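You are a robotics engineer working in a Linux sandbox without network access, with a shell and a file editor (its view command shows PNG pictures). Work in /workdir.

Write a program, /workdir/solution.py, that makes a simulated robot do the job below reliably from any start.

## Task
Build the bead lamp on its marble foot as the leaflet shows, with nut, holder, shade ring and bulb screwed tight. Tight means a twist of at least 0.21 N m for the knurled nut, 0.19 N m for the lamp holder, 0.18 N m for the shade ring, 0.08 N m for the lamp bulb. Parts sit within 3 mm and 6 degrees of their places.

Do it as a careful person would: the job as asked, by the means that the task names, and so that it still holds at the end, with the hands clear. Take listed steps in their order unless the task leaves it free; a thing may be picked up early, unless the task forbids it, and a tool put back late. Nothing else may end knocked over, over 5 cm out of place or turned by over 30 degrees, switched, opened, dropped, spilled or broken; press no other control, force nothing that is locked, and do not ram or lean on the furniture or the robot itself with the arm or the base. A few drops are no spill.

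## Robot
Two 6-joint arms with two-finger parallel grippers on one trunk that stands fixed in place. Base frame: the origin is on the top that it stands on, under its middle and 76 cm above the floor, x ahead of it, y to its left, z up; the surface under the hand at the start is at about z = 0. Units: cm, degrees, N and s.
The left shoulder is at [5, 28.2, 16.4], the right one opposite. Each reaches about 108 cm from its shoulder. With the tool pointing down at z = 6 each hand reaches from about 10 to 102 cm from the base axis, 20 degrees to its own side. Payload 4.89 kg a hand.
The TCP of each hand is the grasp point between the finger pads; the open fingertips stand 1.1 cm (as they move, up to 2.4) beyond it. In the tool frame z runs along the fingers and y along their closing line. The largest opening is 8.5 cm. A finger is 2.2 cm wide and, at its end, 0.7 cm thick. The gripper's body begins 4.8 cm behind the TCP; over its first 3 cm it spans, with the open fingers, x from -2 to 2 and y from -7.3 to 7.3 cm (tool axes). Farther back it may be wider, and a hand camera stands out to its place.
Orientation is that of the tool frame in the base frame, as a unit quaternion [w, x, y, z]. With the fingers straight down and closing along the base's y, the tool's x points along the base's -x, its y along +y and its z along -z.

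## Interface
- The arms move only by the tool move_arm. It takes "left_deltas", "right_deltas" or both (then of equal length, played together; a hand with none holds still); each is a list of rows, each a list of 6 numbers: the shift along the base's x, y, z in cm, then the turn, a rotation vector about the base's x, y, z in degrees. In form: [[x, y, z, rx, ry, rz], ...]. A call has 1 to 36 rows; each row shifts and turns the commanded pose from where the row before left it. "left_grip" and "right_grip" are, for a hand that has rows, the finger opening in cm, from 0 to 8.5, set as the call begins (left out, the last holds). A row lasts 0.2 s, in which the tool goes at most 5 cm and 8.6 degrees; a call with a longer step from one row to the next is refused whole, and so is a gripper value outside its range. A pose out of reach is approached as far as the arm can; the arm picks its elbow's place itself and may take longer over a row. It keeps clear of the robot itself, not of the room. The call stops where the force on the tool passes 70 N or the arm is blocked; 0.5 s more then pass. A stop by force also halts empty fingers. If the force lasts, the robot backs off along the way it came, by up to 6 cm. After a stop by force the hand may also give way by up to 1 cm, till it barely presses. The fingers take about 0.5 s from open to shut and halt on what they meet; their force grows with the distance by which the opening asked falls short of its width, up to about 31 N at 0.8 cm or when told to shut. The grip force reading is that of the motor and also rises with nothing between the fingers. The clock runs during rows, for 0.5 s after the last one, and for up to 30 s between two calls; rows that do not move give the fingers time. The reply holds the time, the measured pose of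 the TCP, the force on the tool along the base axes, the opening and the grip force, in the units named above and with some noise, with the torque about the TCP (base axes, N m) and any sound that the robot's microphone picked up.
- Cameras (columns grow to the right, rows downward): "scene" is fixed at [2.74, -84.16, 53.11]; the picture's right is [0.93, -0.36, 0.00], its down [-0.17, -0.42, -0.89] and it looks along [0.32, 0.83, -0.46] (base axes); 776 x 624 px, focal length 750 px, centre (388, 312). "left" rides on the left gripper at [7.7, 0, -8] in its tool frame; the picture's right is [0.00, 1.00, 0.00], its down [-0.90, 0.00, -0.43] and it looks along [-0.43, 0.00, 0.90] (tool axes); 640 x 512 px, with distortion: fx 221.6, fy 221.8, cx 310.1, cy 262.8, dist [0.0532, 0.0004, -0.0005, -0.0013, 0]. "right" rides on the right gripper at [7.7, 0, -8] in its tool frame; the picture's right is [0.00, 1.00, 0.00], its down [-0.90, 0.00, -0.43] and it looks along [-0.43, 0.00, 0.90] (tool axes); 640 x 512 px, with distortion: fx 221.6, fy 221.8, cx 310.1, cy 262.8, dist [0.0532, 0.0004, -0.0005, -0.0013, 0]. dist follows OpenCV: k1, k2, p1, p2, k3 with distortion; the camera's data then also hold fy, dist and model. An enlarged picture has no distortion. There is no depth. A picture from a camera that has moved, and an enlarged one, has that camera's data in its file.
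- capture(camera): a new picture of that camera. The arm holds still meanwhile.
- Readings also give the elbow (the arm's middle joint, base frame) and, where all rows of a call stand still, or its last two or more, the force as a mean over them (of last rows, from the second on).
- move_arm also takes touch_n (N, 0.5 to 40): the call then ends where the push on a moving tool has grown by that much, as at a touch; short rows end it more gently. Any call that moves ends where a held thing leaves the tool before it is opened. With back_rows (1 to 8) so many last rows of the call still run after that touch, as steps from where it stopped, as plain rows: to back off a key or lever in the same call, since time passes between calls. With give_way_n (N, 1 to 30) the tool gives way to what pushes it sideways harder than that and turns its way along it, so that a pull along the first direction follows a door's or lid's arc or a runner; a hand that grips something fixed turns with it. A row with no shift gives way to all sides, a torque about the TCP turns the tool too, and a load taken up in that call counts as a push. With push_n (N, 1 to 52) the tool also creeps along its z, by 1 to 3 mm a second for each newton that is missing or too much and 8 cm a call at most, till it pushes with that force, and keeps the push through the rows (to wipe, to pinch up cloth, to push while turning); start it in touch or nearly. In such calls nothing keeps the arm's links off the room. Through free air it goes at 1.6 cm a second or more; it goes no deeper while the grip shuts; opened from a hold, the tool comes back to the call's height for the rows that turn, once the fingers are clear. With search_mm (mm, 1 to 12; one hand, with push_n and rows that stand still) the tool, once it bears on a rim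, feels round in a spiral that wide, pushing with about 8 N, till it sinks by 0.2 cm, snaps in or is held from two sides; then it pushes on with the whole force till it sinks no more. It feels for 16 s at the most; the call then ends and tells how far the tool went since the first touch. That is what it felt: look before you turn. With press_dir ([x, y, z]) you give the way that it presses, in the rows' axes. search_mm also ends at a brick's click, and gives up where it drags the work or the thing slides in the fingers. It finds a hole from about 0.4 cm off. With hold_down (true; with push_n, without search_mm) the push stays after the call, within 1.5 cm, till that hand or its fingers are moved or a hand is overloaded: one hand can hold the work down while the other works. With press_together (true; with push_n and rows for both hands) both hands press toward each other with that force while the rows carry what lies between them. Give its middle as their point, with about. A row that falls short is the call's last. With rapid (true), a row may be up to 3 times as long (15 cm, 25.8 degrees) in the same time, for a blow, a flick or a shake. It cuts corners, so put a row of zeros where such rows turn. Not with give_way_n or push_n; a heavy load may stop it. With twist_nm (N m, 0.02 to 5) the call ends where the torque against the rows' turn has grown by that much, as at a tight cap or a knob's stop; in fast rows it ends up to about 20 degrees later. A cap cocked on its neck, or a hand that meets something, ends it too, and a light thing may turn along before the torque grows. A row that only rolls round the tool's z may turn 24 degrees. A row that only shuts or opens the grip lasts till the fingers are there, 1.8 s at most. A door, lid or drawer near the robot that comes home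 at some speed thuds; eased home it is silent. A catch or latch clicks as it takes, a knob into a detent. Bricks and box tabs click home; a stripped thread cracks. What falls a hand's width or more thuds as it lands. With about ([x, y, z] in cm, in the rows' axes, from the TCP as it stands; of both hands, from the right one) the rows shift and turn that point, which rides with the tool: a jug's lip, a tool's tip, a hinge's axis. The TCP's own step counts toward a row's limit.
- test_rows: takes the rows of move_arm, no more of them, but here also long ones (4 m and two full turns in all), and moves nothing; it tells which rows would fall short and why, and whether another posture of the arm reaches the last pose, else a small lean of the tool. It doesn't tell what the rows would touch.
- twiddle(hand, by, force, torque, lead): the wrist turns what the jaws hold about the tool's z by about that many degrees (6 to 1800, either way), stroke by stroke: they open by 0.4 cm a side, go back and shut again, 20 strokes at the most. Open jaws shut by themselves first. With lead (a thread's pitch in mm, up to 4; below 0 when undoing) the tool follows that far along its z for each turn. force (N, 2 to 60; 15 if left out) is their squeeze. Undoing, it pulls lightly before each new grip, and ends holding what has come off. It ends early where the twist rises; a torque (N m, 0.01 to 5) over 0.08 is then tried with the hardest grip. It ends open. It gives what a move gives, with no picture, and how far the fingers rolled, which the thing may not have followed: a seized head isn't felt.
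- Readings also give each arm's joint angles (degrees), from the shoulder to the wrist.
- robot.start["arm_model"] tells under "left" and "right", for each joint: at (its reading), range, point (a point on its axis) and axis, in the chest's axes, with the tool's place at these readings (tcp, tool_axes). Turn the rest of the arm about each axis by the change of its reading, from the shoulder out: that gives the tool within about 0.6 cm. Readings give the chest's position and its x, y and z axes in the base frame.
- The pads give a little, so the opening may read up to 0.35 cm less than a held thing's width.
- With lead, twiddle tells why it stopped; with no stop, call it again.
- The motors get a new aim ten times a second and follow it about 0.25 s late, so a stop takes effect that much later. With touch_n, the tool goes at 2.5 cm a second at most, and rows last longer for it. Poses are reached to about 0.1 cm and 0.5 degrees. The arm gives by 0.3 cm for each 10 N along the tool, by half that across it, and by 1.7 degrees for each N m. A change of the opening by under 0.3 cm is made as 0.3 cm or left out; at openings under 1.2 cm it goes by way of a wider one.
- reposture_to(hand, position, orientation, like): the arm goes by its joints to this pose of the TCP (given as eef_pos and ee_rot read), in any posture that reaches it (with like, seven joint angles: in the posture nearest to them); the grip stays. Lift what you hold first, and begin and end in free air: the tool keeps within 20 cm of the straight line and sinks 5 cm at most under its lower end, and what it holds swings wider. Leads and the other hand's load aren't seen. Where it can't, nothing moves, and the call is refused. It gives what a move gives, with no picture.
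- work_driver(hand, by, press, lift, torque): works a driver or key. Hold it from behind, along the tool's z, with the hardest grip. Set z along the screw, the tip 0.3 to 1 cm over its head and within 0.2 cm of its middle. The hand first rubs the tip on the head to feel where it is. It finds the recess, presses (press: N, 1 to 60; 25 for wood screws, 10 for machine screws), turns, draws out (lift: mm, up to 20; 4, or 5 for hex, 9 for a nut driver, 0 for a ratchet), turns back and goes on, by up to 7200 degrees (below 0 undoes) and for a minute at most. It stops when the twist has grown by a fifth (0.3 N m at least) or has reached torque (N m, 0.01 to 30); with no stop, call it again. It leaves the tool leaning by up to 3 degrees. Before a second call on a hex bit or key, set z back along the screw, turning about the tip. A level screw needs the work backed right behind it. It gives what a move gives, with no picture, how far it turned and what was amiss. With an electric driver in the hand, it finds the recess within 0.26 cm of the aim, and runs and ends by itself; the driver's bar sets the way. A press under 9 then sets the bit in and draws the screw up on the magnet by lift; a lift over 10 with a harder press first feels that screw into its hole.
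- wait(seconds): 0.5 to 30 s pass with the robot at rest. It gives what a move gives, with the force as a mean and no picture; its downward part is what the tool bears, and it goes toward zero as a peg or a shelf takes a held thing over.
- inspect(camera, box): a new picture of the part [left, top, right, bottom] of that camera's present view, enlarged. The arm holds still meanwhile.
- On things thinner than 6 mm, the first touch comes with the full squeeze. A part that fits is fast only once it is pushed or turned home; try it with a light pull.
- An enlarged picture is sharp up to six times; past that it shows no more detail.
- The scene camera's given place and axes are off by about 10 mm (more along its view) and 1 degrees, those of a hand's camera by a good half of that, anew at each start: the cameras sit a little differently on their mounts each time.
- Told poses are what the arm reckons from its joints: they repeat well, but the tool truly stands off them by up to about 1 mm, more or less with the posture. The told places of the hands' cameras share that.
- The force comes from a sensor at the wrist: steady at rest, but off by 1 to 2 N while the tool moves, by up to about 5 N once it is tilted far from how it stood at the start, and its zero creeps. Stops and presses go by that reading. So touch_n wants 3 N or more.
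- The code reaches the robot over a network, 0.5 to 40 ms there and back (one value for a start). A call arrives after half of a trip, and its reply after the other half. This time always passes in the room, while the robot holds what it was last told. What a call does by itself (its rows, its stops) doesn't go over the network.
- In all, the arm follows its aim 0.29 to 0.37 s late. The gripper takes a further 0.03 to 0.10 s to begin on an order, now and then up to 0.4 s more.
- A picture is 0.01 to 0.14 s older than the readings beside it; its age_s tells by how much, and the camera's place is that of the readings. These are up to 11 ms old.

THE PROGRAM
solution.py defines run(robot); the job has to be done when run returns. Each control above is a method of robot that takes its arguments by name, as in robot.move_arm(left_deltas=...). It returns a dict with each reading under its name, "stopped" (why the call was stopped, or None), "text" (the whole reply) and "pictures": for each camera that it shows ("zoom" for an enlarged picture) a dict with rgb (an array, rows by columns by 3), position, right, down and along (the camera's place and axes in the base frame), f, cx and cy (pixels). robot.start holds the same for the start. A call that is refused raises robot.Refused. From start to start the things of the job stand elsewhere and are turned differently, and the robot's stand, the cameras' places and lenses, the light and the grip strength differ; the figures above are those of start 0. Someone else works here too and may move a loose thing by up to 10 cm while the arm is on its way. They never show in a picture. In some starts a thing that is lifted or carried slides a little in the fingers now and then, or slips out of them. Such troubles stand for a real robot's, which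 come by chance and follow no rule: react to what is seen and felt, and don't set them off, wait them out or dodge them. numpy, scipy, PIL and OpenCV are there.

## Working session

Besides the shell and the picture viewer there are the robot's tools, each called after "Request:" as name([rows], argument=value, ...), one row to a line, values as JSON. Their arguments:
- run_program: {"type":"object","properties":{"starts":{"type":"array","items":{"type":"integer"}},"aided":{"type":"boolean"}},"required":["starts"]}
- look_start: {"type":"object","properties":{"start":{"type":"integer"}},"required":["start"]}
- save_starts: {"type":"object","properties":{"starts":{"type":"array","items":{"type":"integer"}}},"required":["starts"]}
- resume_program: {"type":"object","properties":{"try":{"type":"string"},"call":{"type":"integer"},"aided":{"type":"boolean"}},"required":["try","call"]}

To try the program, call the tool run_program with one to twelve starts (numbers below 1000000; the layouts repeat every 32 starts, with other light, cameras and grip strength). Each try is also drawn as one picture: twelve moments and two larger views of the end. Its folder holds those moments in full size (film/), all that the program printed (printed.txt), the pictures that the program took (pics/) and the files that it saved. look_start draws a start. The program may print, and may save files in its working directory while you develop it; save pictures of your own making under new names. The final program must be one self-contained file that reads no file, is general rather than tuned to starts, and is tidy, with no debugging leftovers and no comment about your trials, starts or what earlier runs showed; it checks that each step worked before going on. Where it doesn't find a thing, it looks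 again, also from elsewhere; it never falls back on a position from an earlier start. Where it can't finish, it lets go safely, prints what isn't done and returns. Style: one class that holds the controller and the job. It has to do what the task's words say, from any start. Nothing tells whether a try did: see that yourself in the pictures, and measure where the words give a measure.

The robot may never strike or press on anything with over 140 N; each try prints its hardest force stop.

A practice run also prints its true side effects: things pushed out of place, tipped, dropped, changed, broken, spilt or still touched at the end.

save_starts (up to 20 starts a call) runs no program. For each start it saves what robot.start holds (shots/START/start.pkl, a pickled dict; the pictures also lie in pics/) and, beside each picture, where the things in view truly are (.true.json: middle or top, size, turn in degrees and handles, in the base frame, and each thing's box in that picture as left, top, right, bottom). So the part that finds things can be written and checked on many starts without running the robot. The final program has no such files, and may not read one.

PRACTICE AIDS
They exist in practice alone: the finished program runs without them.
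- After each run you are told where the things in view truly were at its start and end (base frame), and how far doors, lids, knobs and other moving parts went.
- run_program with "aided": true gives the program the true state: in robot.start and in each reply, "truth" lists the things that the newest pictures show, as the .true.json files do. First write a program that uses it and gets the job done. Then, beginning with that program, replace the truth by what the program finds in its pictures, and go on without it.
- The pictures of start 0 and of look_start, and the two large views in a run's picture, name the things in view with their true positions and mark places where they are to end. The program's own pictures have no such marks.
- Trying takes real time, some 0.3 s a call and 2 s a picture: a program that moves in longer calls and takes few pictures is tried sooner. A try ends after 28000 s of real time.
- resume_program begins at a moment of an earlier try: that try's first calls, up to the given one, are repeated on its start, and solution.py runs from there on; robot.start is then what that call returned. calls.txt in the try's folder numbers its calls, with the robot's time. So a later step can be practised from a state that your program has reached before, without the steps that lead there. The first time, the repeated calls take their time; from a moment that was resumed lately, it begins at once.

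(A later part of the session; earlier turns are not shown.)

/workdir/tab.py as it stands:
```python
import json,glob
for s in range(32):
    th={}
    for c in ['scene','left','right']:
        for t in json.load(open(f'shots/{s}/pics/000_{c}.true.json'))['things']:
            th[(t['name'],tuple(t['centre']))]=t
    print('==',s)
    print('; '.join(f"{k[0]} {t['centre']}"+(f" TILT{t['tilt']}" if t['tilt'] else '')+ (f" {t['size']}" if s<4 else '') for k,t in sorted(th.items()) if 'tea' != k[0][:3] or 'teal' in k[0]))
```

View /tmp/m0.png

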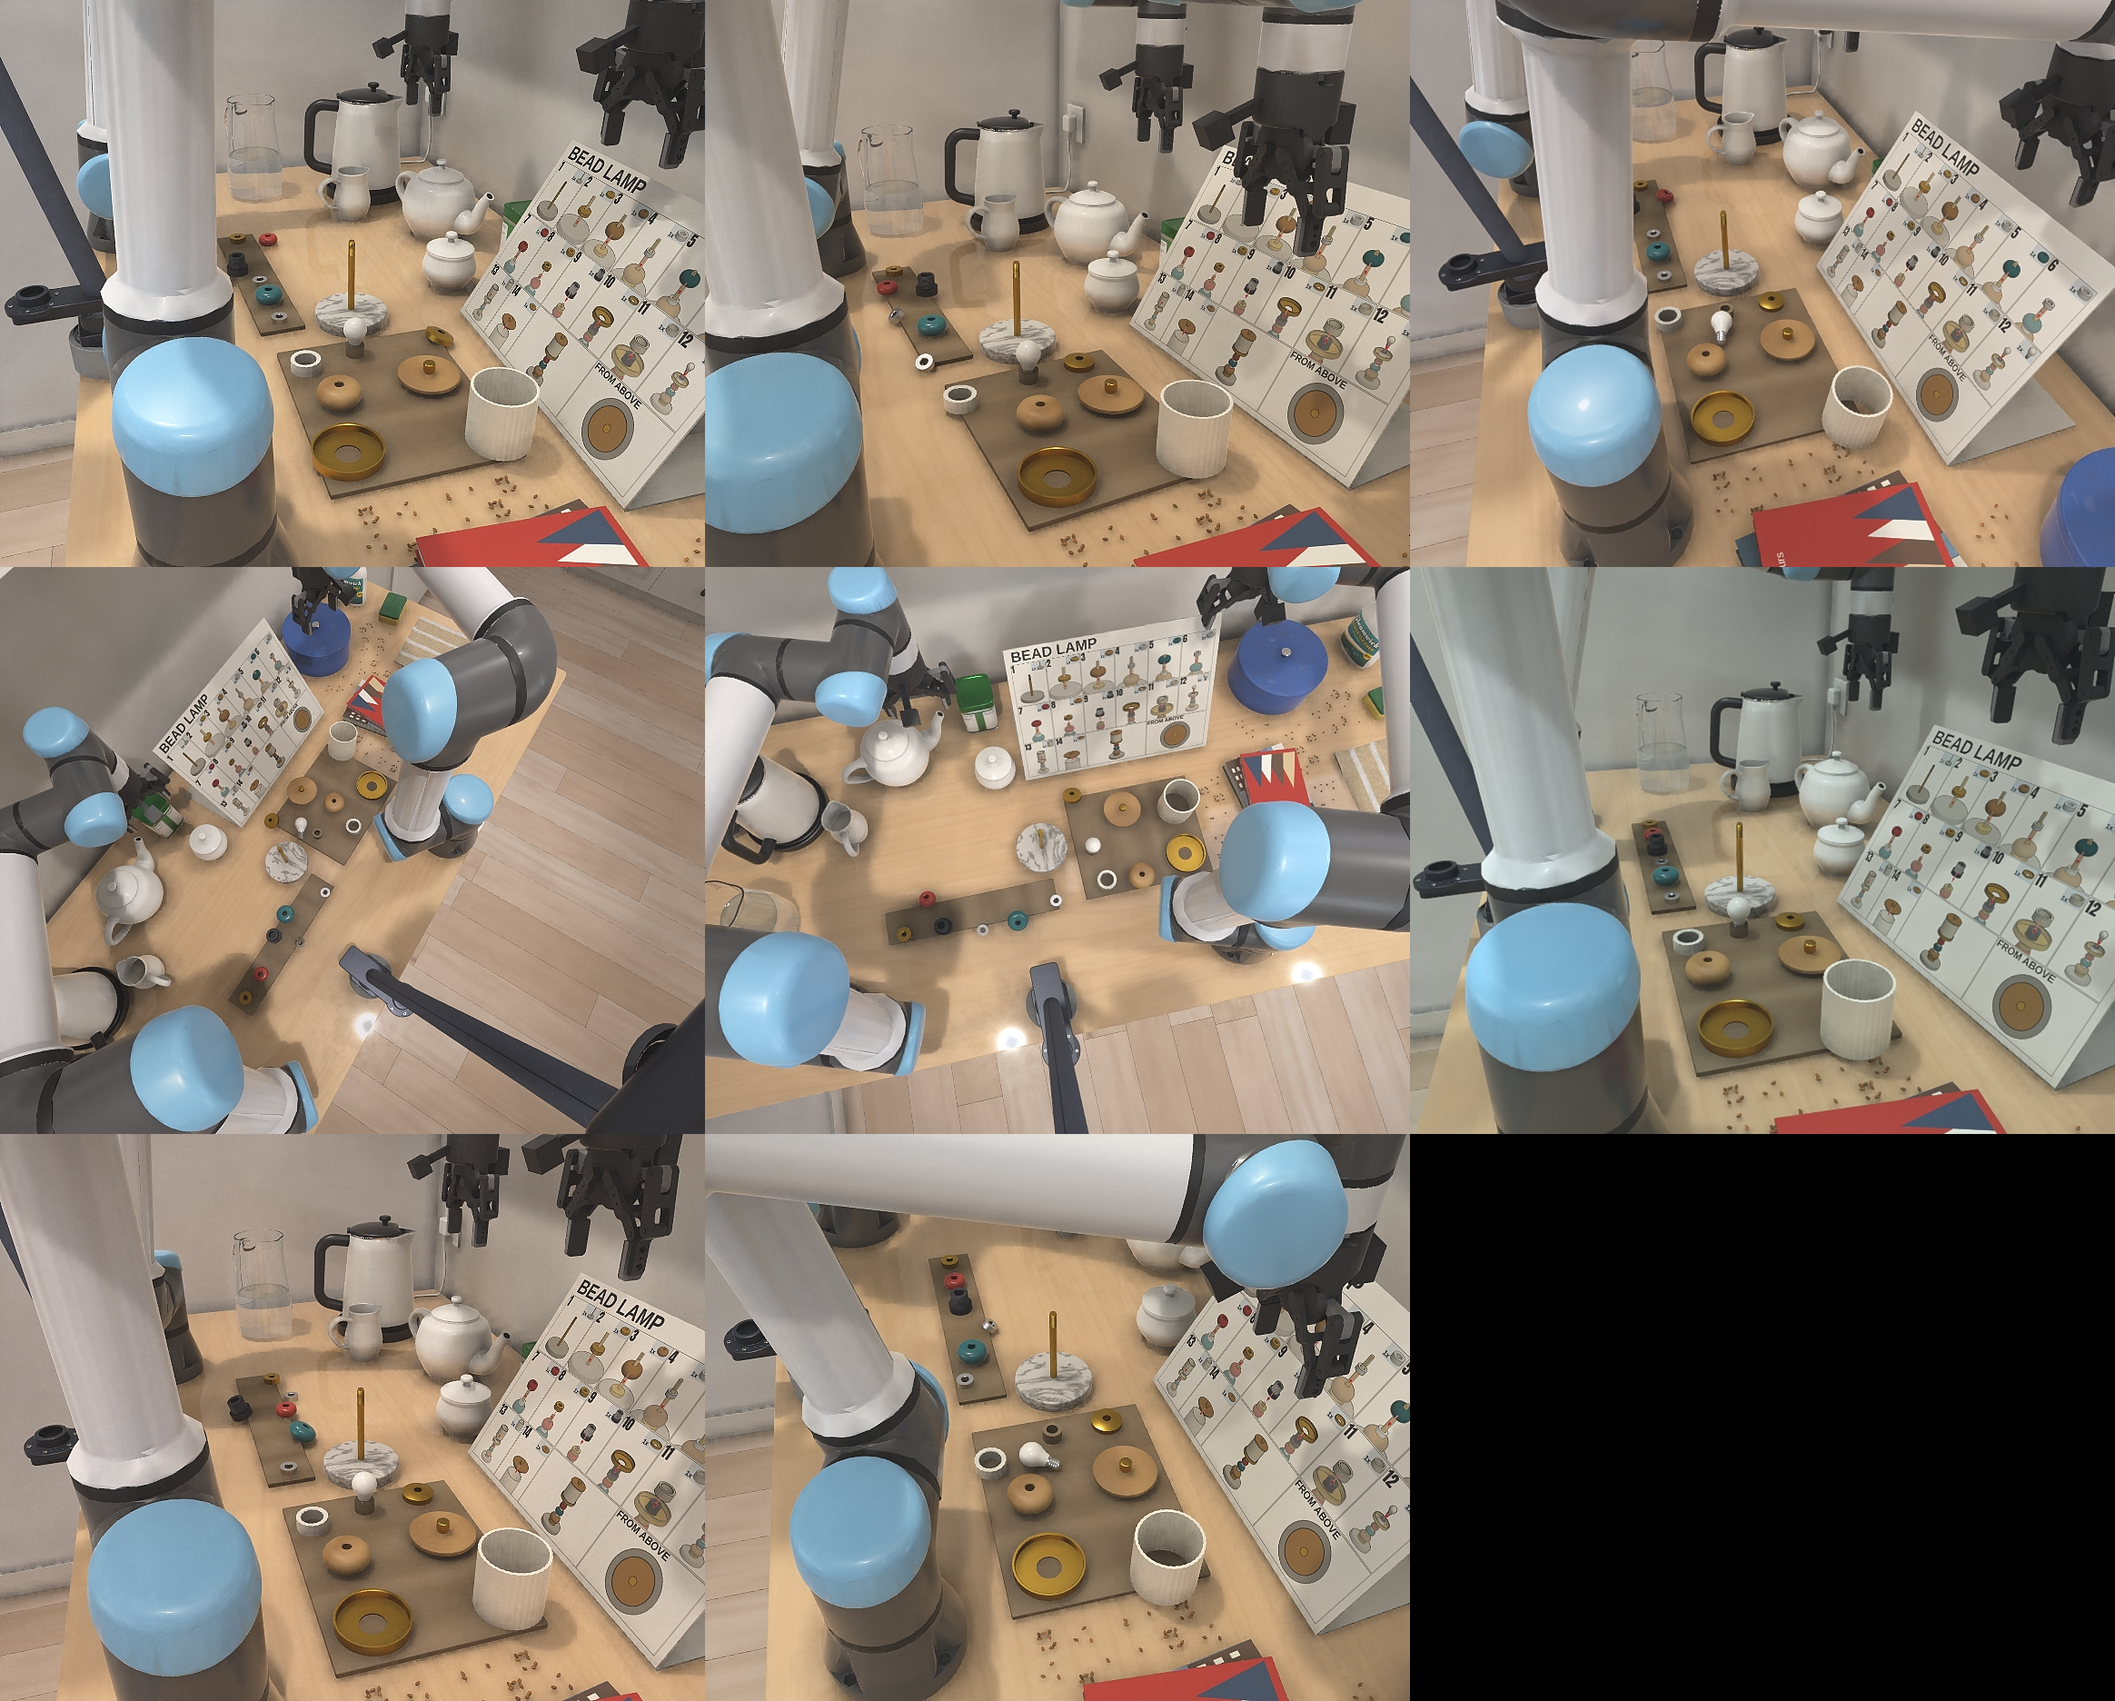

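```bash
cd /workdir; cat > solution.py <<'E'
import numpy as np, pickle
from scipy.spatial.transform import Rotation as R
def run(robot):
    r=robot.start
    print([k for k in r])
    print(r.get('truth'))
    print([m for m in dir(robot) if not m.startswith('_')])
    for box in ([300,40,540,240],[320,60,430,150],[420,50,540,150],[320,110,430,200],[420,100,540,190],[330,160,440,240],[420,150,540,230]):
        z=robot.inspect(camera='scene',box=box)
        print(z['text'][:300],{k:(v.shape if k=='rgb' else v) for k,v in z['pictures']['zoom'].items()})
E
python3 - <<'E'
import pickle
for s in range(32):
    d=pickle.load(open(f'/workdir/shots/{s}/start.pkl','rb'))
    p=d['pictures']
    print(s,d['left_eef_pos'],d['right_eef_pos'],p['scene']['position'],p['scene']['along'],p['scene']['f'],p['left']['f'],p['left']['rgb'].shape,p['left']['dist'],p['right']['f'],d['right_ee_rot'],d['chest position'])
E
```

```text
0 [58.29, 24.75, 25.19] [58.16, -28.07, 32.02] [  2.74 -84.16  53.11] [ 0.3236  0.8292 -0.4557] 749.8 221.6 (512, 640, 3) [ 0.0532  0.0004 -0.0005 -0.0013  0.    ] 221.6 [0.0, 0.0, 1.0, 0.0] [0.02, 0.01, 16.4]
1 [61.28, 21.33, 24.38] [52.48, -28.69, 26.27] [ 13.45 -84.14  47.28] [ 0.2517  0.8835 -0.3951] 766.1 221.6 (512, 640, 3) [ 0.0532  0.0004 -0.0005 -0.0013  0.    ] 221.6 [0.0, -0.001, 1.0, 0.0] [0.0, 0.01, 16.38]
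2 [55.52, 8.07, 33.55] [61.78, -35.15, 29.28] [  6.31 -82.27  66.21] [ 0.2829  0.7231 -0.6302] 667.5 221.6 (512, 640, 3) [ 0.0532  0.0004 -0.0005 -0.0013  0.    ] 221.6 [0.001, -0.002, 1.0, 0.001] [-0.01, 0.0, 16.4]
3 [55.97, 2.85, 25.31] [56.84, -54.37, 30.01] [  1.96   4.15 104.76] [ 0.1857 -0.2447 -0.9516] 458.1 221.6 (512, 640, 3) [ 0.0532  0.0004 -0.0005 -0.0013  0.    ] 221.6 [0.001, 0.001, 1.0, 0.001] [-0.0, 0.0, 16.4]
4 [54.94, 11.66, 27.12] [55.52, -44.02, 34.44] [  2.19  -1.59 109.78] [ 0.254  -0.0593 -0.9654] 566.0 221.6 (512, 640, 3) [ 0.0532  0.0004 -0.0005 -0.0013  0.    ] 221.6 [-0.001, 0.0, 1.0, 0.001] [-0.02, -0.0, 16.4]
5 [63.81, 24.65, 24.82] [53.15, -31.72, 33.63] [  6.65 -83.63  48.34] [ 0.2815  0.8672 -0.4107] 690.5 221.6 (512, 640, 3) [ 0.0532  0.0004 -0.0005 -0.0013  0.    ] 221.6 [0.0, 0.0, 1.0, 0.0] [-0.0, -0.0, 16.4]
6 [54.28, 14.33, 28.8] [50.67, -24.05, 35.2] [  8.64 -81.63  53.47] [ 0.2435  0.8392 -0.4863] 734.9 221.6 (512, 640, 3) [ 0.0532  0.0004 -0.0005 -0.0013  0.    ] 221.6 [0.0, 0.0, 1.0, 0.0] [0.0, -0.0, 16.4]
7 [47.46, 0.97, 27.22] [46.83, -36.69, 27.57] [ 12.85 -81.75  72.98] [ 0.1655  0.677  -0.7172] 811.0 221.6 (512, 640, 3) [ 0.0532  0.0004 -0.0005 -0.0013  0.    ] 221.6 [0.0, 0.0, 1.0, 0.0] [-0.01, -0.0, 16.42]
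8 [54.33, 24.21, 33.07] [51.02, -23.32, 24.86] [  9.21 -86.47  42.3 ] [ 0.2706  0.9041 -0.3306] 785.6 221.6 (512, 640, 3) [ 0.0532  0.0004 -0.0005 -0.0013  0.    ] 221.6 [0.0, 0.0, 1.0, 0.001] [0.02, -0.01, 16.42]
9 [55.77, 6.59, 35.01] [65.56, -38.59, 30.81] [ 14.6  -90.82  54.91] [ 0.2246  0.8584 -0.4613] 589.8 221.6 (512, 640, 3) [ 0.0532  0.0004 -0.0005 -0.0013  0.    ] 221.6 [0.0, 0.0, 1.0, 0.001] [0.0, 0.0, 16.4]
10 [62.37, 32.83, 26.16] [53.69, -16.14, 24.99] [  0.39 -76.64  49.65] [ 0.3515  0.8356 -0.4222] 693.3 221.6 (512, 640, 3) [ 0.0532  0.0004 -0.0005 -0.0013  0.    ] 221.6 [-0.001, 0.001, 1.0, 0.0] [-0.01, -0.0, 16.38]
11 [62.97, 27.9, 30.92] [52.31, -20.27, 24.56] [  9.64  -1.79 109.81] [ 0.235   0.034  -0.9714] 623.3 221.6 (512, 640, 3) [ 0.0532  0.0004 -0.0005 -0.0013  0.    ] 221.6 [0.0, 0.0, 1.0, 0.0] [0.0, 0.0, 16.4]
12 [62.34, 19.11, 26.12] [48.82, -34.27, 27.33] [ 15.26 -91.69  41.43] [ 0.1307  0.9345 -0.3311] 769.2 221.6 (512, 640, 3) [ 0.0532  0.0004 -0.0005 -0.0013  0.    ] 221.6 [0.0, 0.0, 1.0, 0.0] [0.03, 0.0, 16.41]
13 [55.43, 8.24, 35.12] [54.17, -51.59, 33.7] [ -6.63   3.82 107.91] [ 0.3333 -0.2313 -0.914 ] 574.2 221.6 (512, 640, 3) [ 0.0532  0.0004 -0.0005 -0.0013  0.    ] 221.6 [0.0, -0.001, 1.0, 0.001] [-0.01, -0.01, 16.4]
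14 [47.26, -4.94, 28.46] [41.49, -63.85, 34.37] [-12.77   9.18 140.97] [ 0.3059 -0.2462 -0.9197] 855.1 221.6 (512, 640, 3) [ 0.0532  0.0004 -0.0005 -0.0013  0.    ] 221.6 [0.0, -0.001, 1.0, 0.0] [0.0, 0.0, 16.41]
15 [53.1, 18.1, 27.97] [62.39, -36.36, 33.57] [  2.18  10.41 110.51] [ 0.2631 -0.1614 -0.9512] 506.9 221.6 (512, 640, 3) [ 0.0532  0.0004 -0.0005 -0.0013  0.    ] 221.6 [0.002, -0.001, 1.0, 0.0] [0.02, -0.01, 16.39]
16 [54.26, 14.19, 34.71] [61.66, -32.22, 29.72] [  9.89 -95.84  35.32] [ 0.219   0.9449 -0.2432] 638.7 221.6 (512, 640, 3) [ 0.0532  0.0004 -0.0005 -0.0013  0.    ] 221.6 [0.0, 0.0, 1.0, 0.002] [-0.0, 0.01, 16.41]
17 [53.67, 16.29, 32.99] [50.19, -25.07, 24.8] [ -0.81   6.56 102.4 ] [ 0.2422 -0.0475 -0.9691] 618.1 221.6 (512, 640, 3) [ 0.0532  0.0004 -0.0005 -0.0013  0.    ] 221.6 [0.0, 0.0, 1.0, 0.0] [-0.02, -0.02, 16.4]
18 [49.83, 25.83, 28.35] [59.56, -26.21, 25.79] [-8.82  0.34 83.23] [ 0.4734  0.0222 -0.8806] 354.3 221.6 (512, 640, 3) [ 0.0532  0.0004 -0.0005 -0.0013  0.    ] 221.6 [0.001, 0.001, 1.0, 0.002] [0.0, 0.0, 16.4]
19 [52.89, 18.71, 28.12] [57.02, -32.91, 32.43] [ 12.17 -86.63  43.78] [ 0.2628  0.8957 -0.3588] 723.0 221.6 (512, 640, 3) [ 0.0532  0.0004 -0.0005 -0.0013  0.    ] 221.6 [0.0, 0.0, 1.0, 0.0] [0.0, 0.01, 16.41]
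20 [64.35, 7.16, 25.25] [51.31, -28.22, 27.17] [  5.32 -15.99 106.69] [ 0.2981  0.1118 -0.948 ] 673.6 221.6 (512, 640, 3) [ 0.0532  0.0004 -0.0005 -0.0013  0.    ] 221.6 [0.0, 0.0, 1.0, 0.0] [0.0, -0.0, 16.39]
21 [63.96, 9.77, 27.99] [59.59, -38.21, 29.33] [ 19.35 -74.29  70.5 ] [ 0.2069  0.6598 -0.7224] 712.4 221.6 (512, 640, 3) [ 0.0532  0.0004 -0.0005 -0.0013  0.    ] 221.6 [0.001, 0.0, 1.0, 0.0] [0.02, 0.01, 16.41]
22 [55.35, 9.03, 34.12] [61.68, -47.3, 29.49] [  0.71   4.5  106.05] [ 0.322  -0.1697 -0.9314] 562.9 221.6 (512, 640, 3) [ 0.0532  0.0004 -0.0005 -0.0013  0.    ] 221.6 [0.0, 0.0, 1.0, 0.0] [0.01, 0.01, 16.41]
23 [52.48, 19.76, 33.18] [57.83, -28.25, 25.41] [ 23.02 -84.06  52.46] [ 0.1637  0.8739 -0.4577] 822.5 221.6 (512, 640, 3) [ 0.0532  0.0004 -0.0005 -0.0013  0.    ] 221.6 [0.0, 0.001, 1.0, 0.0] [-0.02, 0.02, 16.39]
24 [52.13, 20.84, 35.33] [49.64, -26.05, 26.14] [  5.68 -32.29  98.94] [ 0.2474  0.3808 -0.891 ] 626.4 221.6 (512, 640, 3) [ 0.0532  0.0004 -0.0005 -0.0013  0.    ] 221.6 [0.0, 0.0, 1.0, 0.0] [-0.0, -0.01, 16.42]
25 [51.66, 21.73, 33.94] [50.35, -24.72, 27.14] [  6.84 -78.51  52.89] [ 0.3378  0.8223 -0.458 ] 803.4 221.6 (512, 640, 3) [ 0.0532  0.0004 -0.0005 -0.0013  0.    ] 221.6 [0.0, 0.0, 1.0, 0.0] [0.02, 0.0, 16.41]
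26 [55.66, 6.97, 34.24] [40.98, -43.87, 27.08] [ -4.44 -28.2  100.59] [ 0.4046  0.2488 -0.88  ] 779.9 221.6 (512, 640, 3) [ 0.0532  0.0004 -0.0005 -0.0013  0.    ] 221.6 [-0.001, 0.0, 1.0, 0.001] [-0.01, 0.02, 16.41]
27 [60.84, 28.89, 29.67] [53.09, -18.17, 31.97] [  4.99  -6.7  107.23] [ 0.2183  0.1493 -0.9644] 538.8 221.6 (512, 640, 3) [ 0.0532  0.0004 -0.0005 -0.0013  0.    ] 221.6 [0.0, 0.0, 1.0, 0.0] [0.0, -0.01, 16.41]
28 [58.92, 16.24, 26.92] [56.31, -29.63, 28.38] [  6.96 -82.71  52.25] [ 0.2794  0.8525 -0.4418] 680.5 221.6 (512, 640, 3) [ 0.0532  0.0004 -0.0005 -0.0013  0.    ] 221.6 [0.0, 0.004, 1.0, 0.003] [-0.0, -0.02, 16.39]
29 [55.21, 10.0, 32.0] [57.97, -30.65, 28.09] [ 17.28 -89.24  35.26] [ 0.1925  0.946  -0.2608] 731.9 221.6 (512, 640, 3) [ 0.0532  0.0004 -0.0005 -0.0013  0.    ] 221.6 [0.0, 0.001, 1.0, -0.001] [0.0, -0.0, 16.4]
30 [63.12, 16.77, 27.93] [46.97, -30.7, 34.32] [ 11.58 -95.44  36.04] [ 0.2441  0.9386 -0.2437] 849.3 221.6 (512, 640, 3) [ 0.0532  0.0004 -0.0005 -0.0013  0.    ] 221.6 [0.0, 0.0, 1.0, 0.0] [-0.0, 0.01, 16.39]
31 [55.07, 10.62, 26.23] [54.8, -37.1, 32.91] [  2.94  -4.35 103.5 ] [ 0.2914 -0.0164 -0.9564] 689.5 221.6 (512, 640, 3) [ 0.0532  0.0004 -0.0005 -0.0013  0.    ] 221.6 [0.0, 0.0, 1.0, 0.0] [-0.01, 0.0, 16.4]
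```

Request:
run_program(starts=[4], aided=true)

```text
start 4: the program ran to its end; ended at 0 s after 7 calls; force stops 0; side effects: none; picture: runs/004_start4/film.png
truly, at the start (base frame, cm): lamp collar middle [42.2, -13.9, 1.3], turned 96.0 degrees; oak bead middle [21.2, -24.0, 2.1], turned 146.0 degrees; lamp spacer middle [17.5, 10.8, 0.9], turned 169.0 degrees; teal bead middle [17.5, 3.3, 1.7], turned 119.0 degrees; lamp spacer middle [19.9, -5.3, 1.3], turned -4.0 degrees; red bead middle [26.2, 21.0, 1.3], turned -86.0 degrees; shade dish middle [24.0, -34.7, 1.4], turned -91.0 degrees; opal shade middle [34.6, -35.3, 4.5], turned 171.0 degrees; shade lid middle [36.5, -23.9, 2.2], turned -91.0 degrees; knurled nut middle [19.9, 26.7, 1.3], turned -145.0 degrees; lamp holder middle [19.8, 18.6, 2.4], turned -47.0 degrees; shade ring middle [21.8, -16.7, 1.6], turned -91.0 degrees; lamp bulb middle [29.2, -15.3, 3.6], turned -91.0 degrees; teapot lid middle [58.1, 21.8, 12.9], turned 109.0 degrees; lid middle [66.0, 2.4, 10.7], turned 89.0 degrees; sugar bowl lid middle [51.0, 1.5, 7.6], turned 89.0 degrees
truly, at the end (base frame, cm): lamp collar middle [42.2, -13.9, 1.3], turned 96.0 degrees; oak bead middle [21.2, -24.0, 2.1], turned 146.0 degrees; lamp spacer middle [17.5, 10.8, 0.9], turned 169.0 degrees; teal bead middle [17.5, 3.3, 1.7], turned 119.0 degrees; lamp spacer middle [19.9, -5.3, 1.3], turned -4.0 degrees; red bead middle [26.2, 21.0, 1.3], turned -86.0 degrees; shade dish middle [24.0, -34.7, 1.4], turned -91.0 degrees; opal shade middle [34.6, -35.3, 4.5], turned 171.0 degrees; shade lid middle [36.5, -23.9, 2.2], turned -91.0 degrees; knurled nut middle [19.9, 26.7, 1.3], turned -145.0 degrees; lamp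 holder middle [19.8, 18.6, 2.4], turned -47.0 degrees; shade ring middle [21.8, -16.7, 1.6], turned -91.0 degrees; lamp bulb middle [29.2, -15.3, 3.6], turned -91.0 degrees; teapot lid middle [58.1, 21.8, 12.9], turned 109.0 degrees; lid middle [66.0, 2.4, 10.7], turned 89.0 degrees; sugar bowl lid middle [51.0, 1.5, 7.6], turned 89.0 degrees
0, 'foot_top_z': [10.9, 14.9], 'handles': [[58.1, 21.8, 14.5]]}, {'name': 'lid', 'centre': [66.0, 2.4, 10.7], 'size': [8.2, 8.2, 1.8], 'yaw': 89.0, 'tilt': 0, 'foot_top_z': [9.8, 11.6]}, {'name': 'sugar bowl lid', 'centre': [51.0, 1.5, 7.6], 'size': [7.8, 7.8, 3.6], 'yaw': 89.0, 'tilt': 0, 'foot_top_z': [5.8, 9.4], 'handles': [[51.0, 1.5, 9.0]]}]
['Refused', 'start']
3.12 times; it has an f, cx and cy of its own {'position': array([  2.19,  -1.59, 109.78]), 'right': array([-0.2272, -0.9739,  0.    ]), 'down': array([-0.9401,  0.2193, -0.2608]), 'along': array([ 0.254 , -0.0593, -0.9654]), 'f': 1765.9, 'cx': 288.2, 'cy': 848.6, 'age_s': 0.036, 'rgb': (624, 776, 3)}
6.93 times; it has an f, cx and cy of its own {'position': array([  2.19,  -1.59, 109.78]), 'right': array([-0.2272, -0.9739,  0.    ]), 'down': array([-0.9401,  0.2193, -0.2608]), 'along': array([ 0.254 , -0.0593, -0.9654]), 'f': 3924.1, 'cx': 478.1, 'cy': 1747.2, 'age_s': 0.029, 'rgb': (624, 776, 3)}
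6.24 times; it has an f, cx and cy of its own {'position': array([  2.19,  -1.59, 109.78]), 'right': array([-0.2272, -0.9739,  0.    ]), 'down': array([-0.9401,  0.2193, -0.2608]), 'along': array([ 0.254 , -0.0593, -0.9654]), 'f': 3531.7, 'cx': -186.1, 'cy': 1634.9, 'age_s': 0.036, 'rgb': (624, 776, 3)}
6.93 times; it has an f, cx and cy of its own {'position': array([  2.19,  -1.59, 109.78]), 'right': array([-0.2272, -0.9739,  0.    ]), 'down': array([-0.9401,  0.2193, -0.2608]), 'along': array([ 0.254 , -0.0593, -0.9654]), 'f': 3924.1, 'cx': 478.1, 'cy': 1400.5, 'age_s': 0.042, 'rgb': (624, 776, 3)}
6.47 times; it has an f, cx and cy of its own {'position': array([  2.19,  -1.59, 109.78]), 'right': array([-0.2272, -0.9739,  0.    ]), 'down': array([-0.9401,  0.2193, -0.2608]), 'along': array([ 0.254 , -0.0593, -0.9654]), 'f': 3660.0, 'cx': -206.9, 'cy': 1391.9, 'age_s': 0.049, 'rgb': (624, 776, 3)}
7.05 times; it has an f, cx and cy of its own {'position': array([  2.19,  -1.59, 109.78]), 'right': array([-0.2272, -0.9739,  0.    ]), 'down': array([-0.9401,  0.2193, -0.2608]), 'along': array([ 0.254 , -0.0593, -0.9654]), 'f': 3992.7, 'cx': 409.2, 'cy': 1102.1, 'age_s': 0.056, 'rgb': (624, 776, 3)}
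6.47 times; it has an f, cx and cy of its own {'position': array([  2.19,  -1.59, 109.78]), 'right': array([-0.2272, -0.9739,  0.    ]), 'down': array([-0.9401,  0.2193, -0.2608]), 'along': array([ 0.254 , -0.0593, -0.9654]), 'f': 3660.0, 'cx': -206.9, 'cy': 1100.9, 'age_s': 0.029, 'rgb': (624, 776, 3)}
```

```bash
cd /workdir; ls runs/004_start4 runs/004_start4/pics; cat runs/004_start4/calls.txt; head -c 1500 runs/004_start4/printed.txt; python3 -c "
from PIL import Image
import glob
f=sorted(glob.glob('runs/004_start4/pics/*zoom*.png'))
W=Image.new('RGB',(776*2,624*3))
for i,x in enumerate(f[1:]): W.paste(Image.open(x),(776*(i%2),624*(i//2)))
W.save('/tmp/a.png')"
```

```text
runs/004_start4:
calls.txt
film
film.png
pics
printed.txt
solution.py

runs/004_start4/pics:
000_left.json
000_left.png
000_right.json
000_right.png
000_scene.json
000_scene.png
001_zoom.json
001_zoom.png
002_zoom.json
002_zoom.png
003_zoom.json
003_zoom.png
004_zoom.json
004_zoom.png
005_zoom.json
005_zoom.png
006_zoom.json
006_zoom.png
007_zoom.json
007_zoom.png
1 0.1 s inspect
2 0.1 s inspect
3 0.2 s inspect
4 0.2 s inspect
5 0.3 s inspect
6 0.3 s inspect
7 0.3 s inspect
['stopped', 'text', 'time_s', 'left_eef_pos', 'left_ee_rot', 'left_ft_force', 'left_moment', 'left_opening', 'left_finger_force', 'left_joint angles', 'left_elbow', 'right_eef_pos', 'right_ee_rot', 'right_ft_force', 'right_moment', 'right_opening', 'right_finger_force', 'right_joint angles', 'right_elbow', 'chest position', 'chest axes', 'truth', 'pictures', 'arm_model']
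[{'name': 'lamp collar', 'centre': [42.2, -13.9, 1.3], 'size': [4.2, 4.2, 1.1], 'yaw': 96.0, 'tilt': 21, 'foot_top_z': [-0.1, 2.6]}, {'name': 'oak bead', 'centre': [21.2, -24.0, 2.1], 'size': [5.6, 5.6, 2.6], 'yaw': 146.0, 'tilt': 0, 'foot_top_z': [0.8, 3.4]}, {'name': 'lamp spacer', 'centre': [17.5, 10.8, 0.9], 'size': [2.4, 2.3, 0.9], 'yaw': 169.0, 'tilt': 25, 'foot_top_z': [-0.1, 1.9]}, {'name': 'teal bead', 'centre': [17.5, 3.3, 1.7], 'size': [4.4, 4.4, 2.2], 'yaw': 119.0, 'tilt': 29, 'foot_top_z': [-0.8, 4.1]}, {'name': 'lamp spacer', 'centre': [19.9, -5.3, 1.3], 'size': [2.4, 2.3, 0.9], 'yaw': -4.0, 'tilt': 0, 'foot_top_z': [0.8, 1.7]}, {'name': 'red bead', 'centre': [26.2, 21.0, 1.3], 'size': [3.5, 3.5, 1.7], 'yaw': -86.0, 'tilt': 24, 'foot_top_z': [-0.3, 2.8]}, {'name': 'shade dish', 'centre': [24.0, -34.7, 1.4], 'size': [8.3, 8.3, 1.2], 'yaw': -91.0, 'tilt': 0, 'foot_top_z': [0.8, 2.0]}, {'name': 'opal shade', 'centre': [34.6, -35.3, 4.5], 'size': [7.5, 7.5, 7.4], 'yaw': 171.0, 'tilt': 0, 'foot_top_z': [0.8, 8.2]}, {'name': 'shade lid', 'centre': [36.5, -23.9, 2.2], 'size': [8.2, 8.2, 2.7], 'yaw': -9
```

View /tmp/a.png

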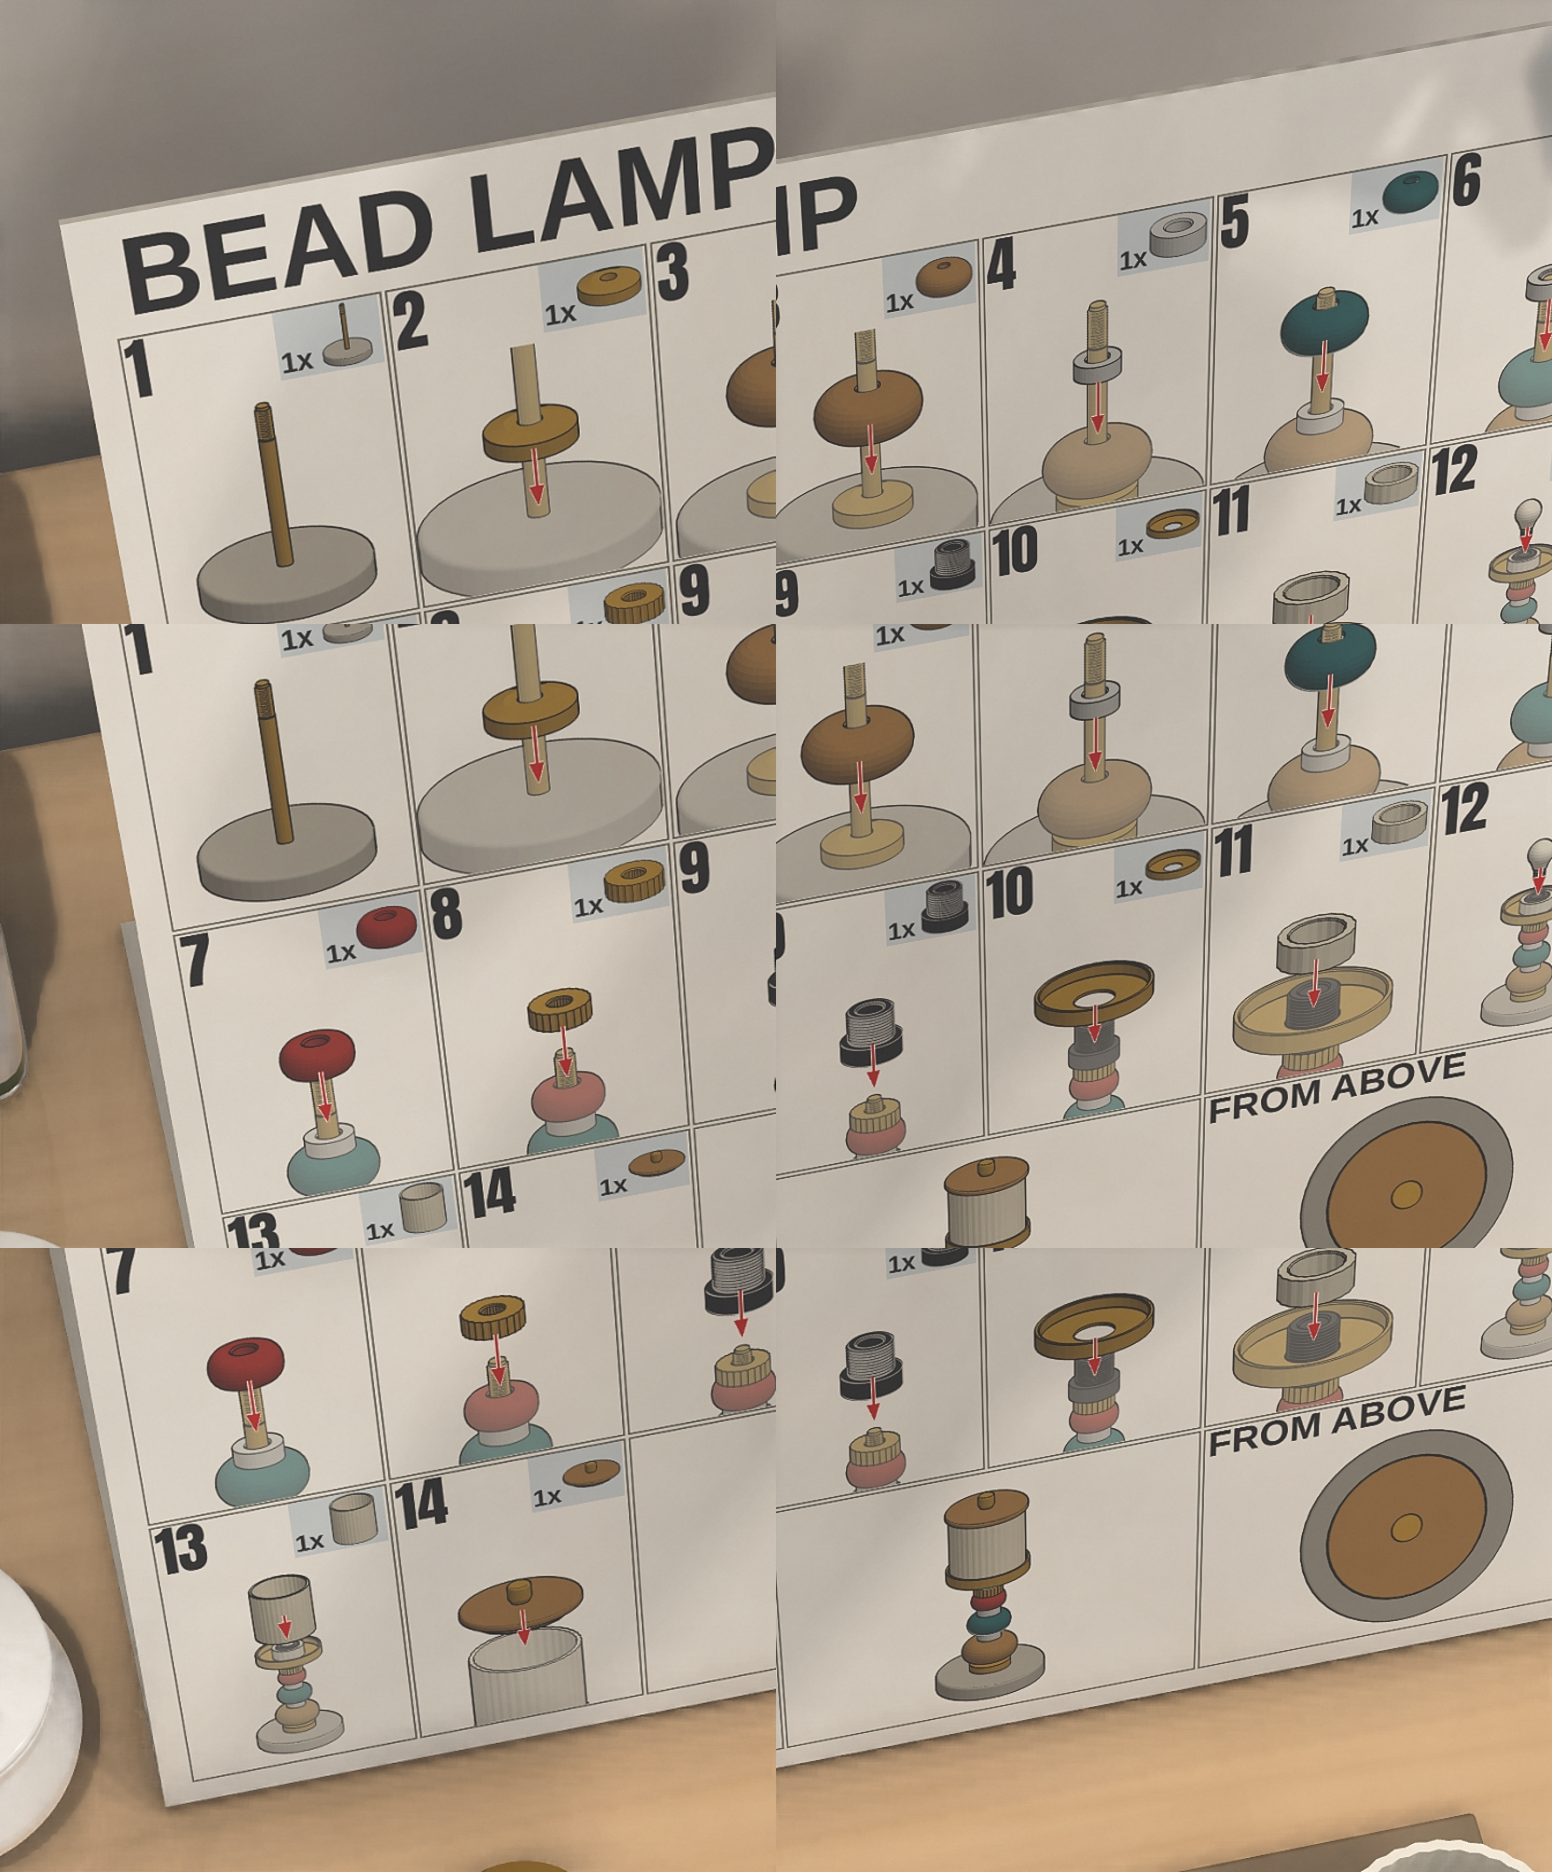

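```bash
mkdir -p /workdir/dev; cd /workdir/dev
cat > lib0.py <<'E'
import numpy as np, pickle, time
from scipy.spatial.transform import Rotation as Rot
DOWN=np.diag([-1.,1,-1])
def rot(axis,deg):
    a=np.array(axis,float); return Rot.from_rotvec(a/np.linalg.norm(a)*np.radians(deg)).as_matrix()
def ori(yaw=0,pitch=0):
    return rot([0,0,1],yaw)@rot([0,1,0],pitch)@DOWN
class X:
    def __init__(s,robot):
        s.robot=robot; s.r=robot.start
        s.cmd={h:s.pose(h) for h in('left','right')}
        s.T={}
        s.upd(s.r)
    def upd(s,r):
        s.r=r
        for t in r.get('truth',[]) or []:
            s.T[t['name']]=t
        return r
    def pose(s,h):
        q=s.r[h+'_ee_rot']
        return np.array(s.r[h+'_eef_pos']),Rot.from_quat([q[1],q[2],q[3],q[0]]).as_matrix()
    def go(s,h,p,R=None,step=4.,astep=8.,grip=None,still=0,meas=False,**kw):
        p0,R0=s.pose(h) if meas else s.cmd[h]
        if R is None:R=R0
        p=np.array(p,float)
        rv=np.degrees(Rot.from_matrix(R@R0.T).as_rotvec())
        n=max(1,int(np.ceil(max(np.linalg.norm(p-p0)/step,np.linalg.norm(rv)/astep))))
        rows=[list(map(float,np.r_[(p-p0)/n,rv/n]))]*n+[[0.]*6]*still
        while rows:
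            a={h+'_deltas':rows[:36]}; rows=rows[36:]
            if grip is not None:a[h+'_grip']=grip
            s.upd(s.robot.move_arm(**a,**kw))
            if s.r['stopped']:
                print('STOP',s.r['stopped']);break
        s.cmd[h]=(p,R) if not s.r['stopped'] else s.pose(h)
        return s.r
    def show(s,h,tag=''):
        r=s.r
        print(tag,r['time_s'],r[h+'_eef_pos'],r[h+'_ee_rot'],'F',r[h+'_ft_force'],'M',r[h+'_moment'],'o',r[h+'_opening'],r[h+'_finger_force'],r[h+'_joint angles'],r['stopped'],[k for k in r.get('pictures',{})])
    def zoom(s,h,P,half):
        p,R=s.pose(h)
        c=p+R@[7.7,0,-8]; A=R@np.array([[0,1,0],[-.9023,0,-.4311],[-.4311,0,.9023]]).T
        v=A.T@(np.array(P)-c); x=v[:2]/v[2]; x=x*(1+.0532*(x@x))
        u=x*221.6+[310.1,262.8]; w=half/v[2]*221.6
        return s.upd(s.robot.inspect(camera=h,box=[float(u[0]-w*1.25),float(u[1]-w),float(u[0]+w*1.25),float(u[1]+w)]))
E
cat > e1.py <<'E'
def run(robot):
    x=X(robot); h='right'
    t=time.time()
    x.go(h,[35,-25,32],ori(0)); x.show(h); print(x.r['text'],time.time()-t)
    x.upd(robot.capture(camera=h)); print(x.r['text'],time.time()-t)
    x.go(h,[30,-5,30],ori(0)); x.show(h)
    x.upd(robot.capture(camera=h))
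    x.go(h,[30,-12,30],ori(0)); x.show(h)
    T={t['name']:t for t in robot.start['truth']}
    for n in ['lamp collar','shade ring','oak bead','lamp bulb','shade lid','shade dish','opal shade']:
        c=np.array(T[n]['centre'])
        x.go(h,[c[0]+1,c[1],15],ori(0),still=1); x.show(h,n)
        z=x.zoom(h,c,max(T[n]['size'])*.65); print(z['text'],time.time()-t)
    h='left'
    x.go(h,[30,25,30],ori(0))
    for n in ['knurled nut','red bead','lamp holder','lamp spacer','teal bead']:
        c=np.array(T[n]['centre'])
        x.go(h,[c[0]+1,c[1],10],ori(0),still=1); x.show(h,n)
        z=x.zoom(h,c,max(T[n]['size'])*.65)
E
cat lib0.py e1.py > ../solution.py
```

```text
(no output)
```

Request:
run_program(starts=[5], aided=true)

```text
start 5: the program ran to its end; ended at 26 s after 30 calls; force stops 0; side effects: none; picture: runs/005_start5/film.png
truly, at the start (base frame, cm): lamp collar middle [36.7, -9.8, 1.4], turned -93.0 degrees; oak bead middle [22.5, -18.6, 2.1], turned -33.0 degrees; lamp spacer middle [22.6, 14.8, 1.3], turned -93.0 degrees; teal bead middle [22.2, 8.6, 1.9], turned -93.0 degrees; lamp spacer middle [21.9, 2.1, 1.3], turned -93.0 degrees; red bead middle [23.2, 26.7, 1.7], turned -93.0 degrees; shade dish middle [23.0, -29.3, 1.4], turned -93.0 degrees; opal shade middle [35.2, -34.0, 4.5], turned -145.0 degrees; shade lid middle [35.9, -19.0, 2.2], turned -93.0 degrees; knurled nut middle [23.5, 32.9, 1.3], turned -93.0 degrees; lamp holder middle [22.9, 20.6, 2.4], turned -93.0 degrees; shade ring middle [21.6, -11.2, 1.6], turned -93.0 degrees; lamp bulb middle [29.0, -10.1, 3.6], turned -93.0 degrees; teapot lid middle [59.5, 25.7, 12.9], turned 107.0 degrees; teapot middle [59.6, 25.4, 5.9], turned 107.0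 degrees; lid middle [66.6, 6.0, 10.7], turned 87.0 degrees
truly, at the end (base frame, cm): lamp collar middle [36.7, -9.8, 1.4], turned -93.0 degrees; oak bead middle [22.5, -18.6, 2.1], turned -33.0 degrees; lamp spacer middle [22.6, 14.8, 1.3], turned -93.0 degrees; teal bead middle [22.2, 8.6, 1.9], turned -93.0 degrees; lamp spacer middle [21.9, 2.1, 1.3], turned -93.0 degrees; red bead middle [23.2, 26.7, 1.7], turned -93.0 degrees; shade dish middle [23.0, -29.3, 1.4], turned -93.0 degrees; opal shade middle [35.2, -34.0, 4.5], turned -145.0 degrees; shade lid middle [35.9, -19.0, 2.2], turned -93.0 degrees; knurled nut middle [23.5, 32.9, 1.3], turned -93.0 degrees; lamp holder middle [22.9, 20.6, 2.4], turned -93.0 degrees; shade ring middle [21.6, -11.2, 1.6], turned -93.0 degrees; lamp bulb middle [29.0, -10.1, 3.6], turned -93.0 degrees; lamp bead board middle [22.7, 17.8, 0.4], turned -93.0 degrees; lamp foot middle [32.2, 0.2, 6.6], turned -93.0 degrees; lamp shade board middle [29.7, -20.6, 1.2], turned -93.0 degrees
0.0 [30.7, -18.2, 0.0, 112.0, 93.9, 89.8, 30.7] None []
lamp collar 6.4 [37.73, -9.9, 14.96] [0.0, 0.0, 1.0, 0.0] F [-0.3, 0.3, -0.5] M [-0.07, -0.04, 0.03] o 8.52 0.1 [28.1, -1.0, 0.0, 121.2, 120.2, 90.0, 28.1] None []
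9.44 times; it has an f, cx and cy of its own 8.036911725997925
shade ring 8.1 [22.59, -11.25, 14.97] [0.001, 0.0, 1.0, 0.0] F [1.1, -0.4, 0.2] M [0.06, 0.15, 0.04] o 8.52 0.0 [39.1, -17.4, 0.0, 134.4, 117.1, 90.0, 39.2] None []
9.86 times; it has an f, cx and cy of its own 9.721980810165405
oak bead 9.3 [23.48, -18.63, 14.97] [0.0, 0.0, 1.0, 0.001] F [0.4, 0.6, -0.5] M [-0.09, 0.07, 0.04] o 8.52 0.0 [25.8, -28.9, 0.0, 140.5, 111.6, 89.9, 25.8] None []
6.91 times; it has an f, cx and cy of its own 11.098178148269653
lamp bulb 10.8 [30.0, -10.14, 15.0] [0.0, 0.0, 1.0, 0.0] F [-0.1, -0.7, -0.7] M [0.09, 0.0, 0.01] o 8.52 0.1 [33.4, -9.0, 0.0, 128.3, 119.3, 90.0, 33.4] None []
6.49 times; it has an f, cx and cy of its own 12.63142704963684
shade lid 12.2 [36.94, -19.05, 14.99] [0.0, 0.0, 1.0, 0.001] F [0.5, 0.2, -0.3] M [-0.04, 0.09, 0.04] o 8.52 0.0 [16.1, -11.2, 0.0, 130.0, 118.9, 89.9, 16.2] None []
4.71 times; it has an f, cx and cy of its own 14.225679874420166
shade dish 14.1 [24.02, -29.35, 14.99] [0.001, 0.0, 1.0, 0.001] F [0.6, -0.5, -0.1] M [0.08, 0.08, 0.04] o 8.52 0.0 [-2.6, -47.5, 0.0, 146.2, 98.7, 89.9, -2.6] None []
4.81 times; it has an f, cx and cy of its own 16.030481815338135
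opal shade 15.8 [36.25, -34.0, 14.99] [0.0, 0.0, 1.0, 0.001] F [-0.4, -0.5, -0.6] M [0.05, -0.06, 0.02] o 8.52 0.1 [-10.6, -24.4, 0.0, 138.4, 113.9, 89.9, -10.6] None []
4.66 times; it has an f, cx and cy of its own 17.730443239212036
knurled nut 20.2 [25.01, 32.2, 11.87] [-0.001, 0.002, 1.0, 0.001] F [-0.4, -0.2, 0.0] M [0.03, -0.07, 0.01] o 8.52 0.1 [-11.3, -47.8, 0.0, 150.9, 103.0, 90.2, -11.5] None []
red bead 21.5 [24.62, 25.96, 11.89] [0.0, 0.002, 1.0, 0.003] F [0.0, 0.5, -0.4] M [-0.07, 0.0, 0.0] o 8.52 0.0 [8.0, -37.6, 0.0, 148.5, 110.8, 90.3, 7.9] None []
lamp holder 22.7 [24.38, 19.86, 11.89] [0.0, 0.0, 1.0, 0.002] F [-0.1, 0.1, -0.6] M [-0.02, 0.0, 0.0] o 8.52 0.0 [22.7, -26.8, 0.0, 144.6, 117.7, 90.2, 22.7] None []
lamp spacer 24.6 [23.35, 1.38, 11.84] [0.0, -0.003, 1.0, 0.0] F [0.0, 0.0, 0.2] M [0.0, -0.01, 0.0] o 8.52 0.2 [49.2, 0.3, 0.0, 125.4, 125.7, 90.0, 49.5] None []
teal bead 25.8 [23.63, 7.95, 11.85] [-0.001, -0.003, 1.0, -0.002] F [0.4, -0.8, 0.5] M [0.12, 0.04, -0.01] o 8.52 0.1 [42.1, -8.5, 0.0, 133.4, 124.9, 89.8, 42.4] None []
```

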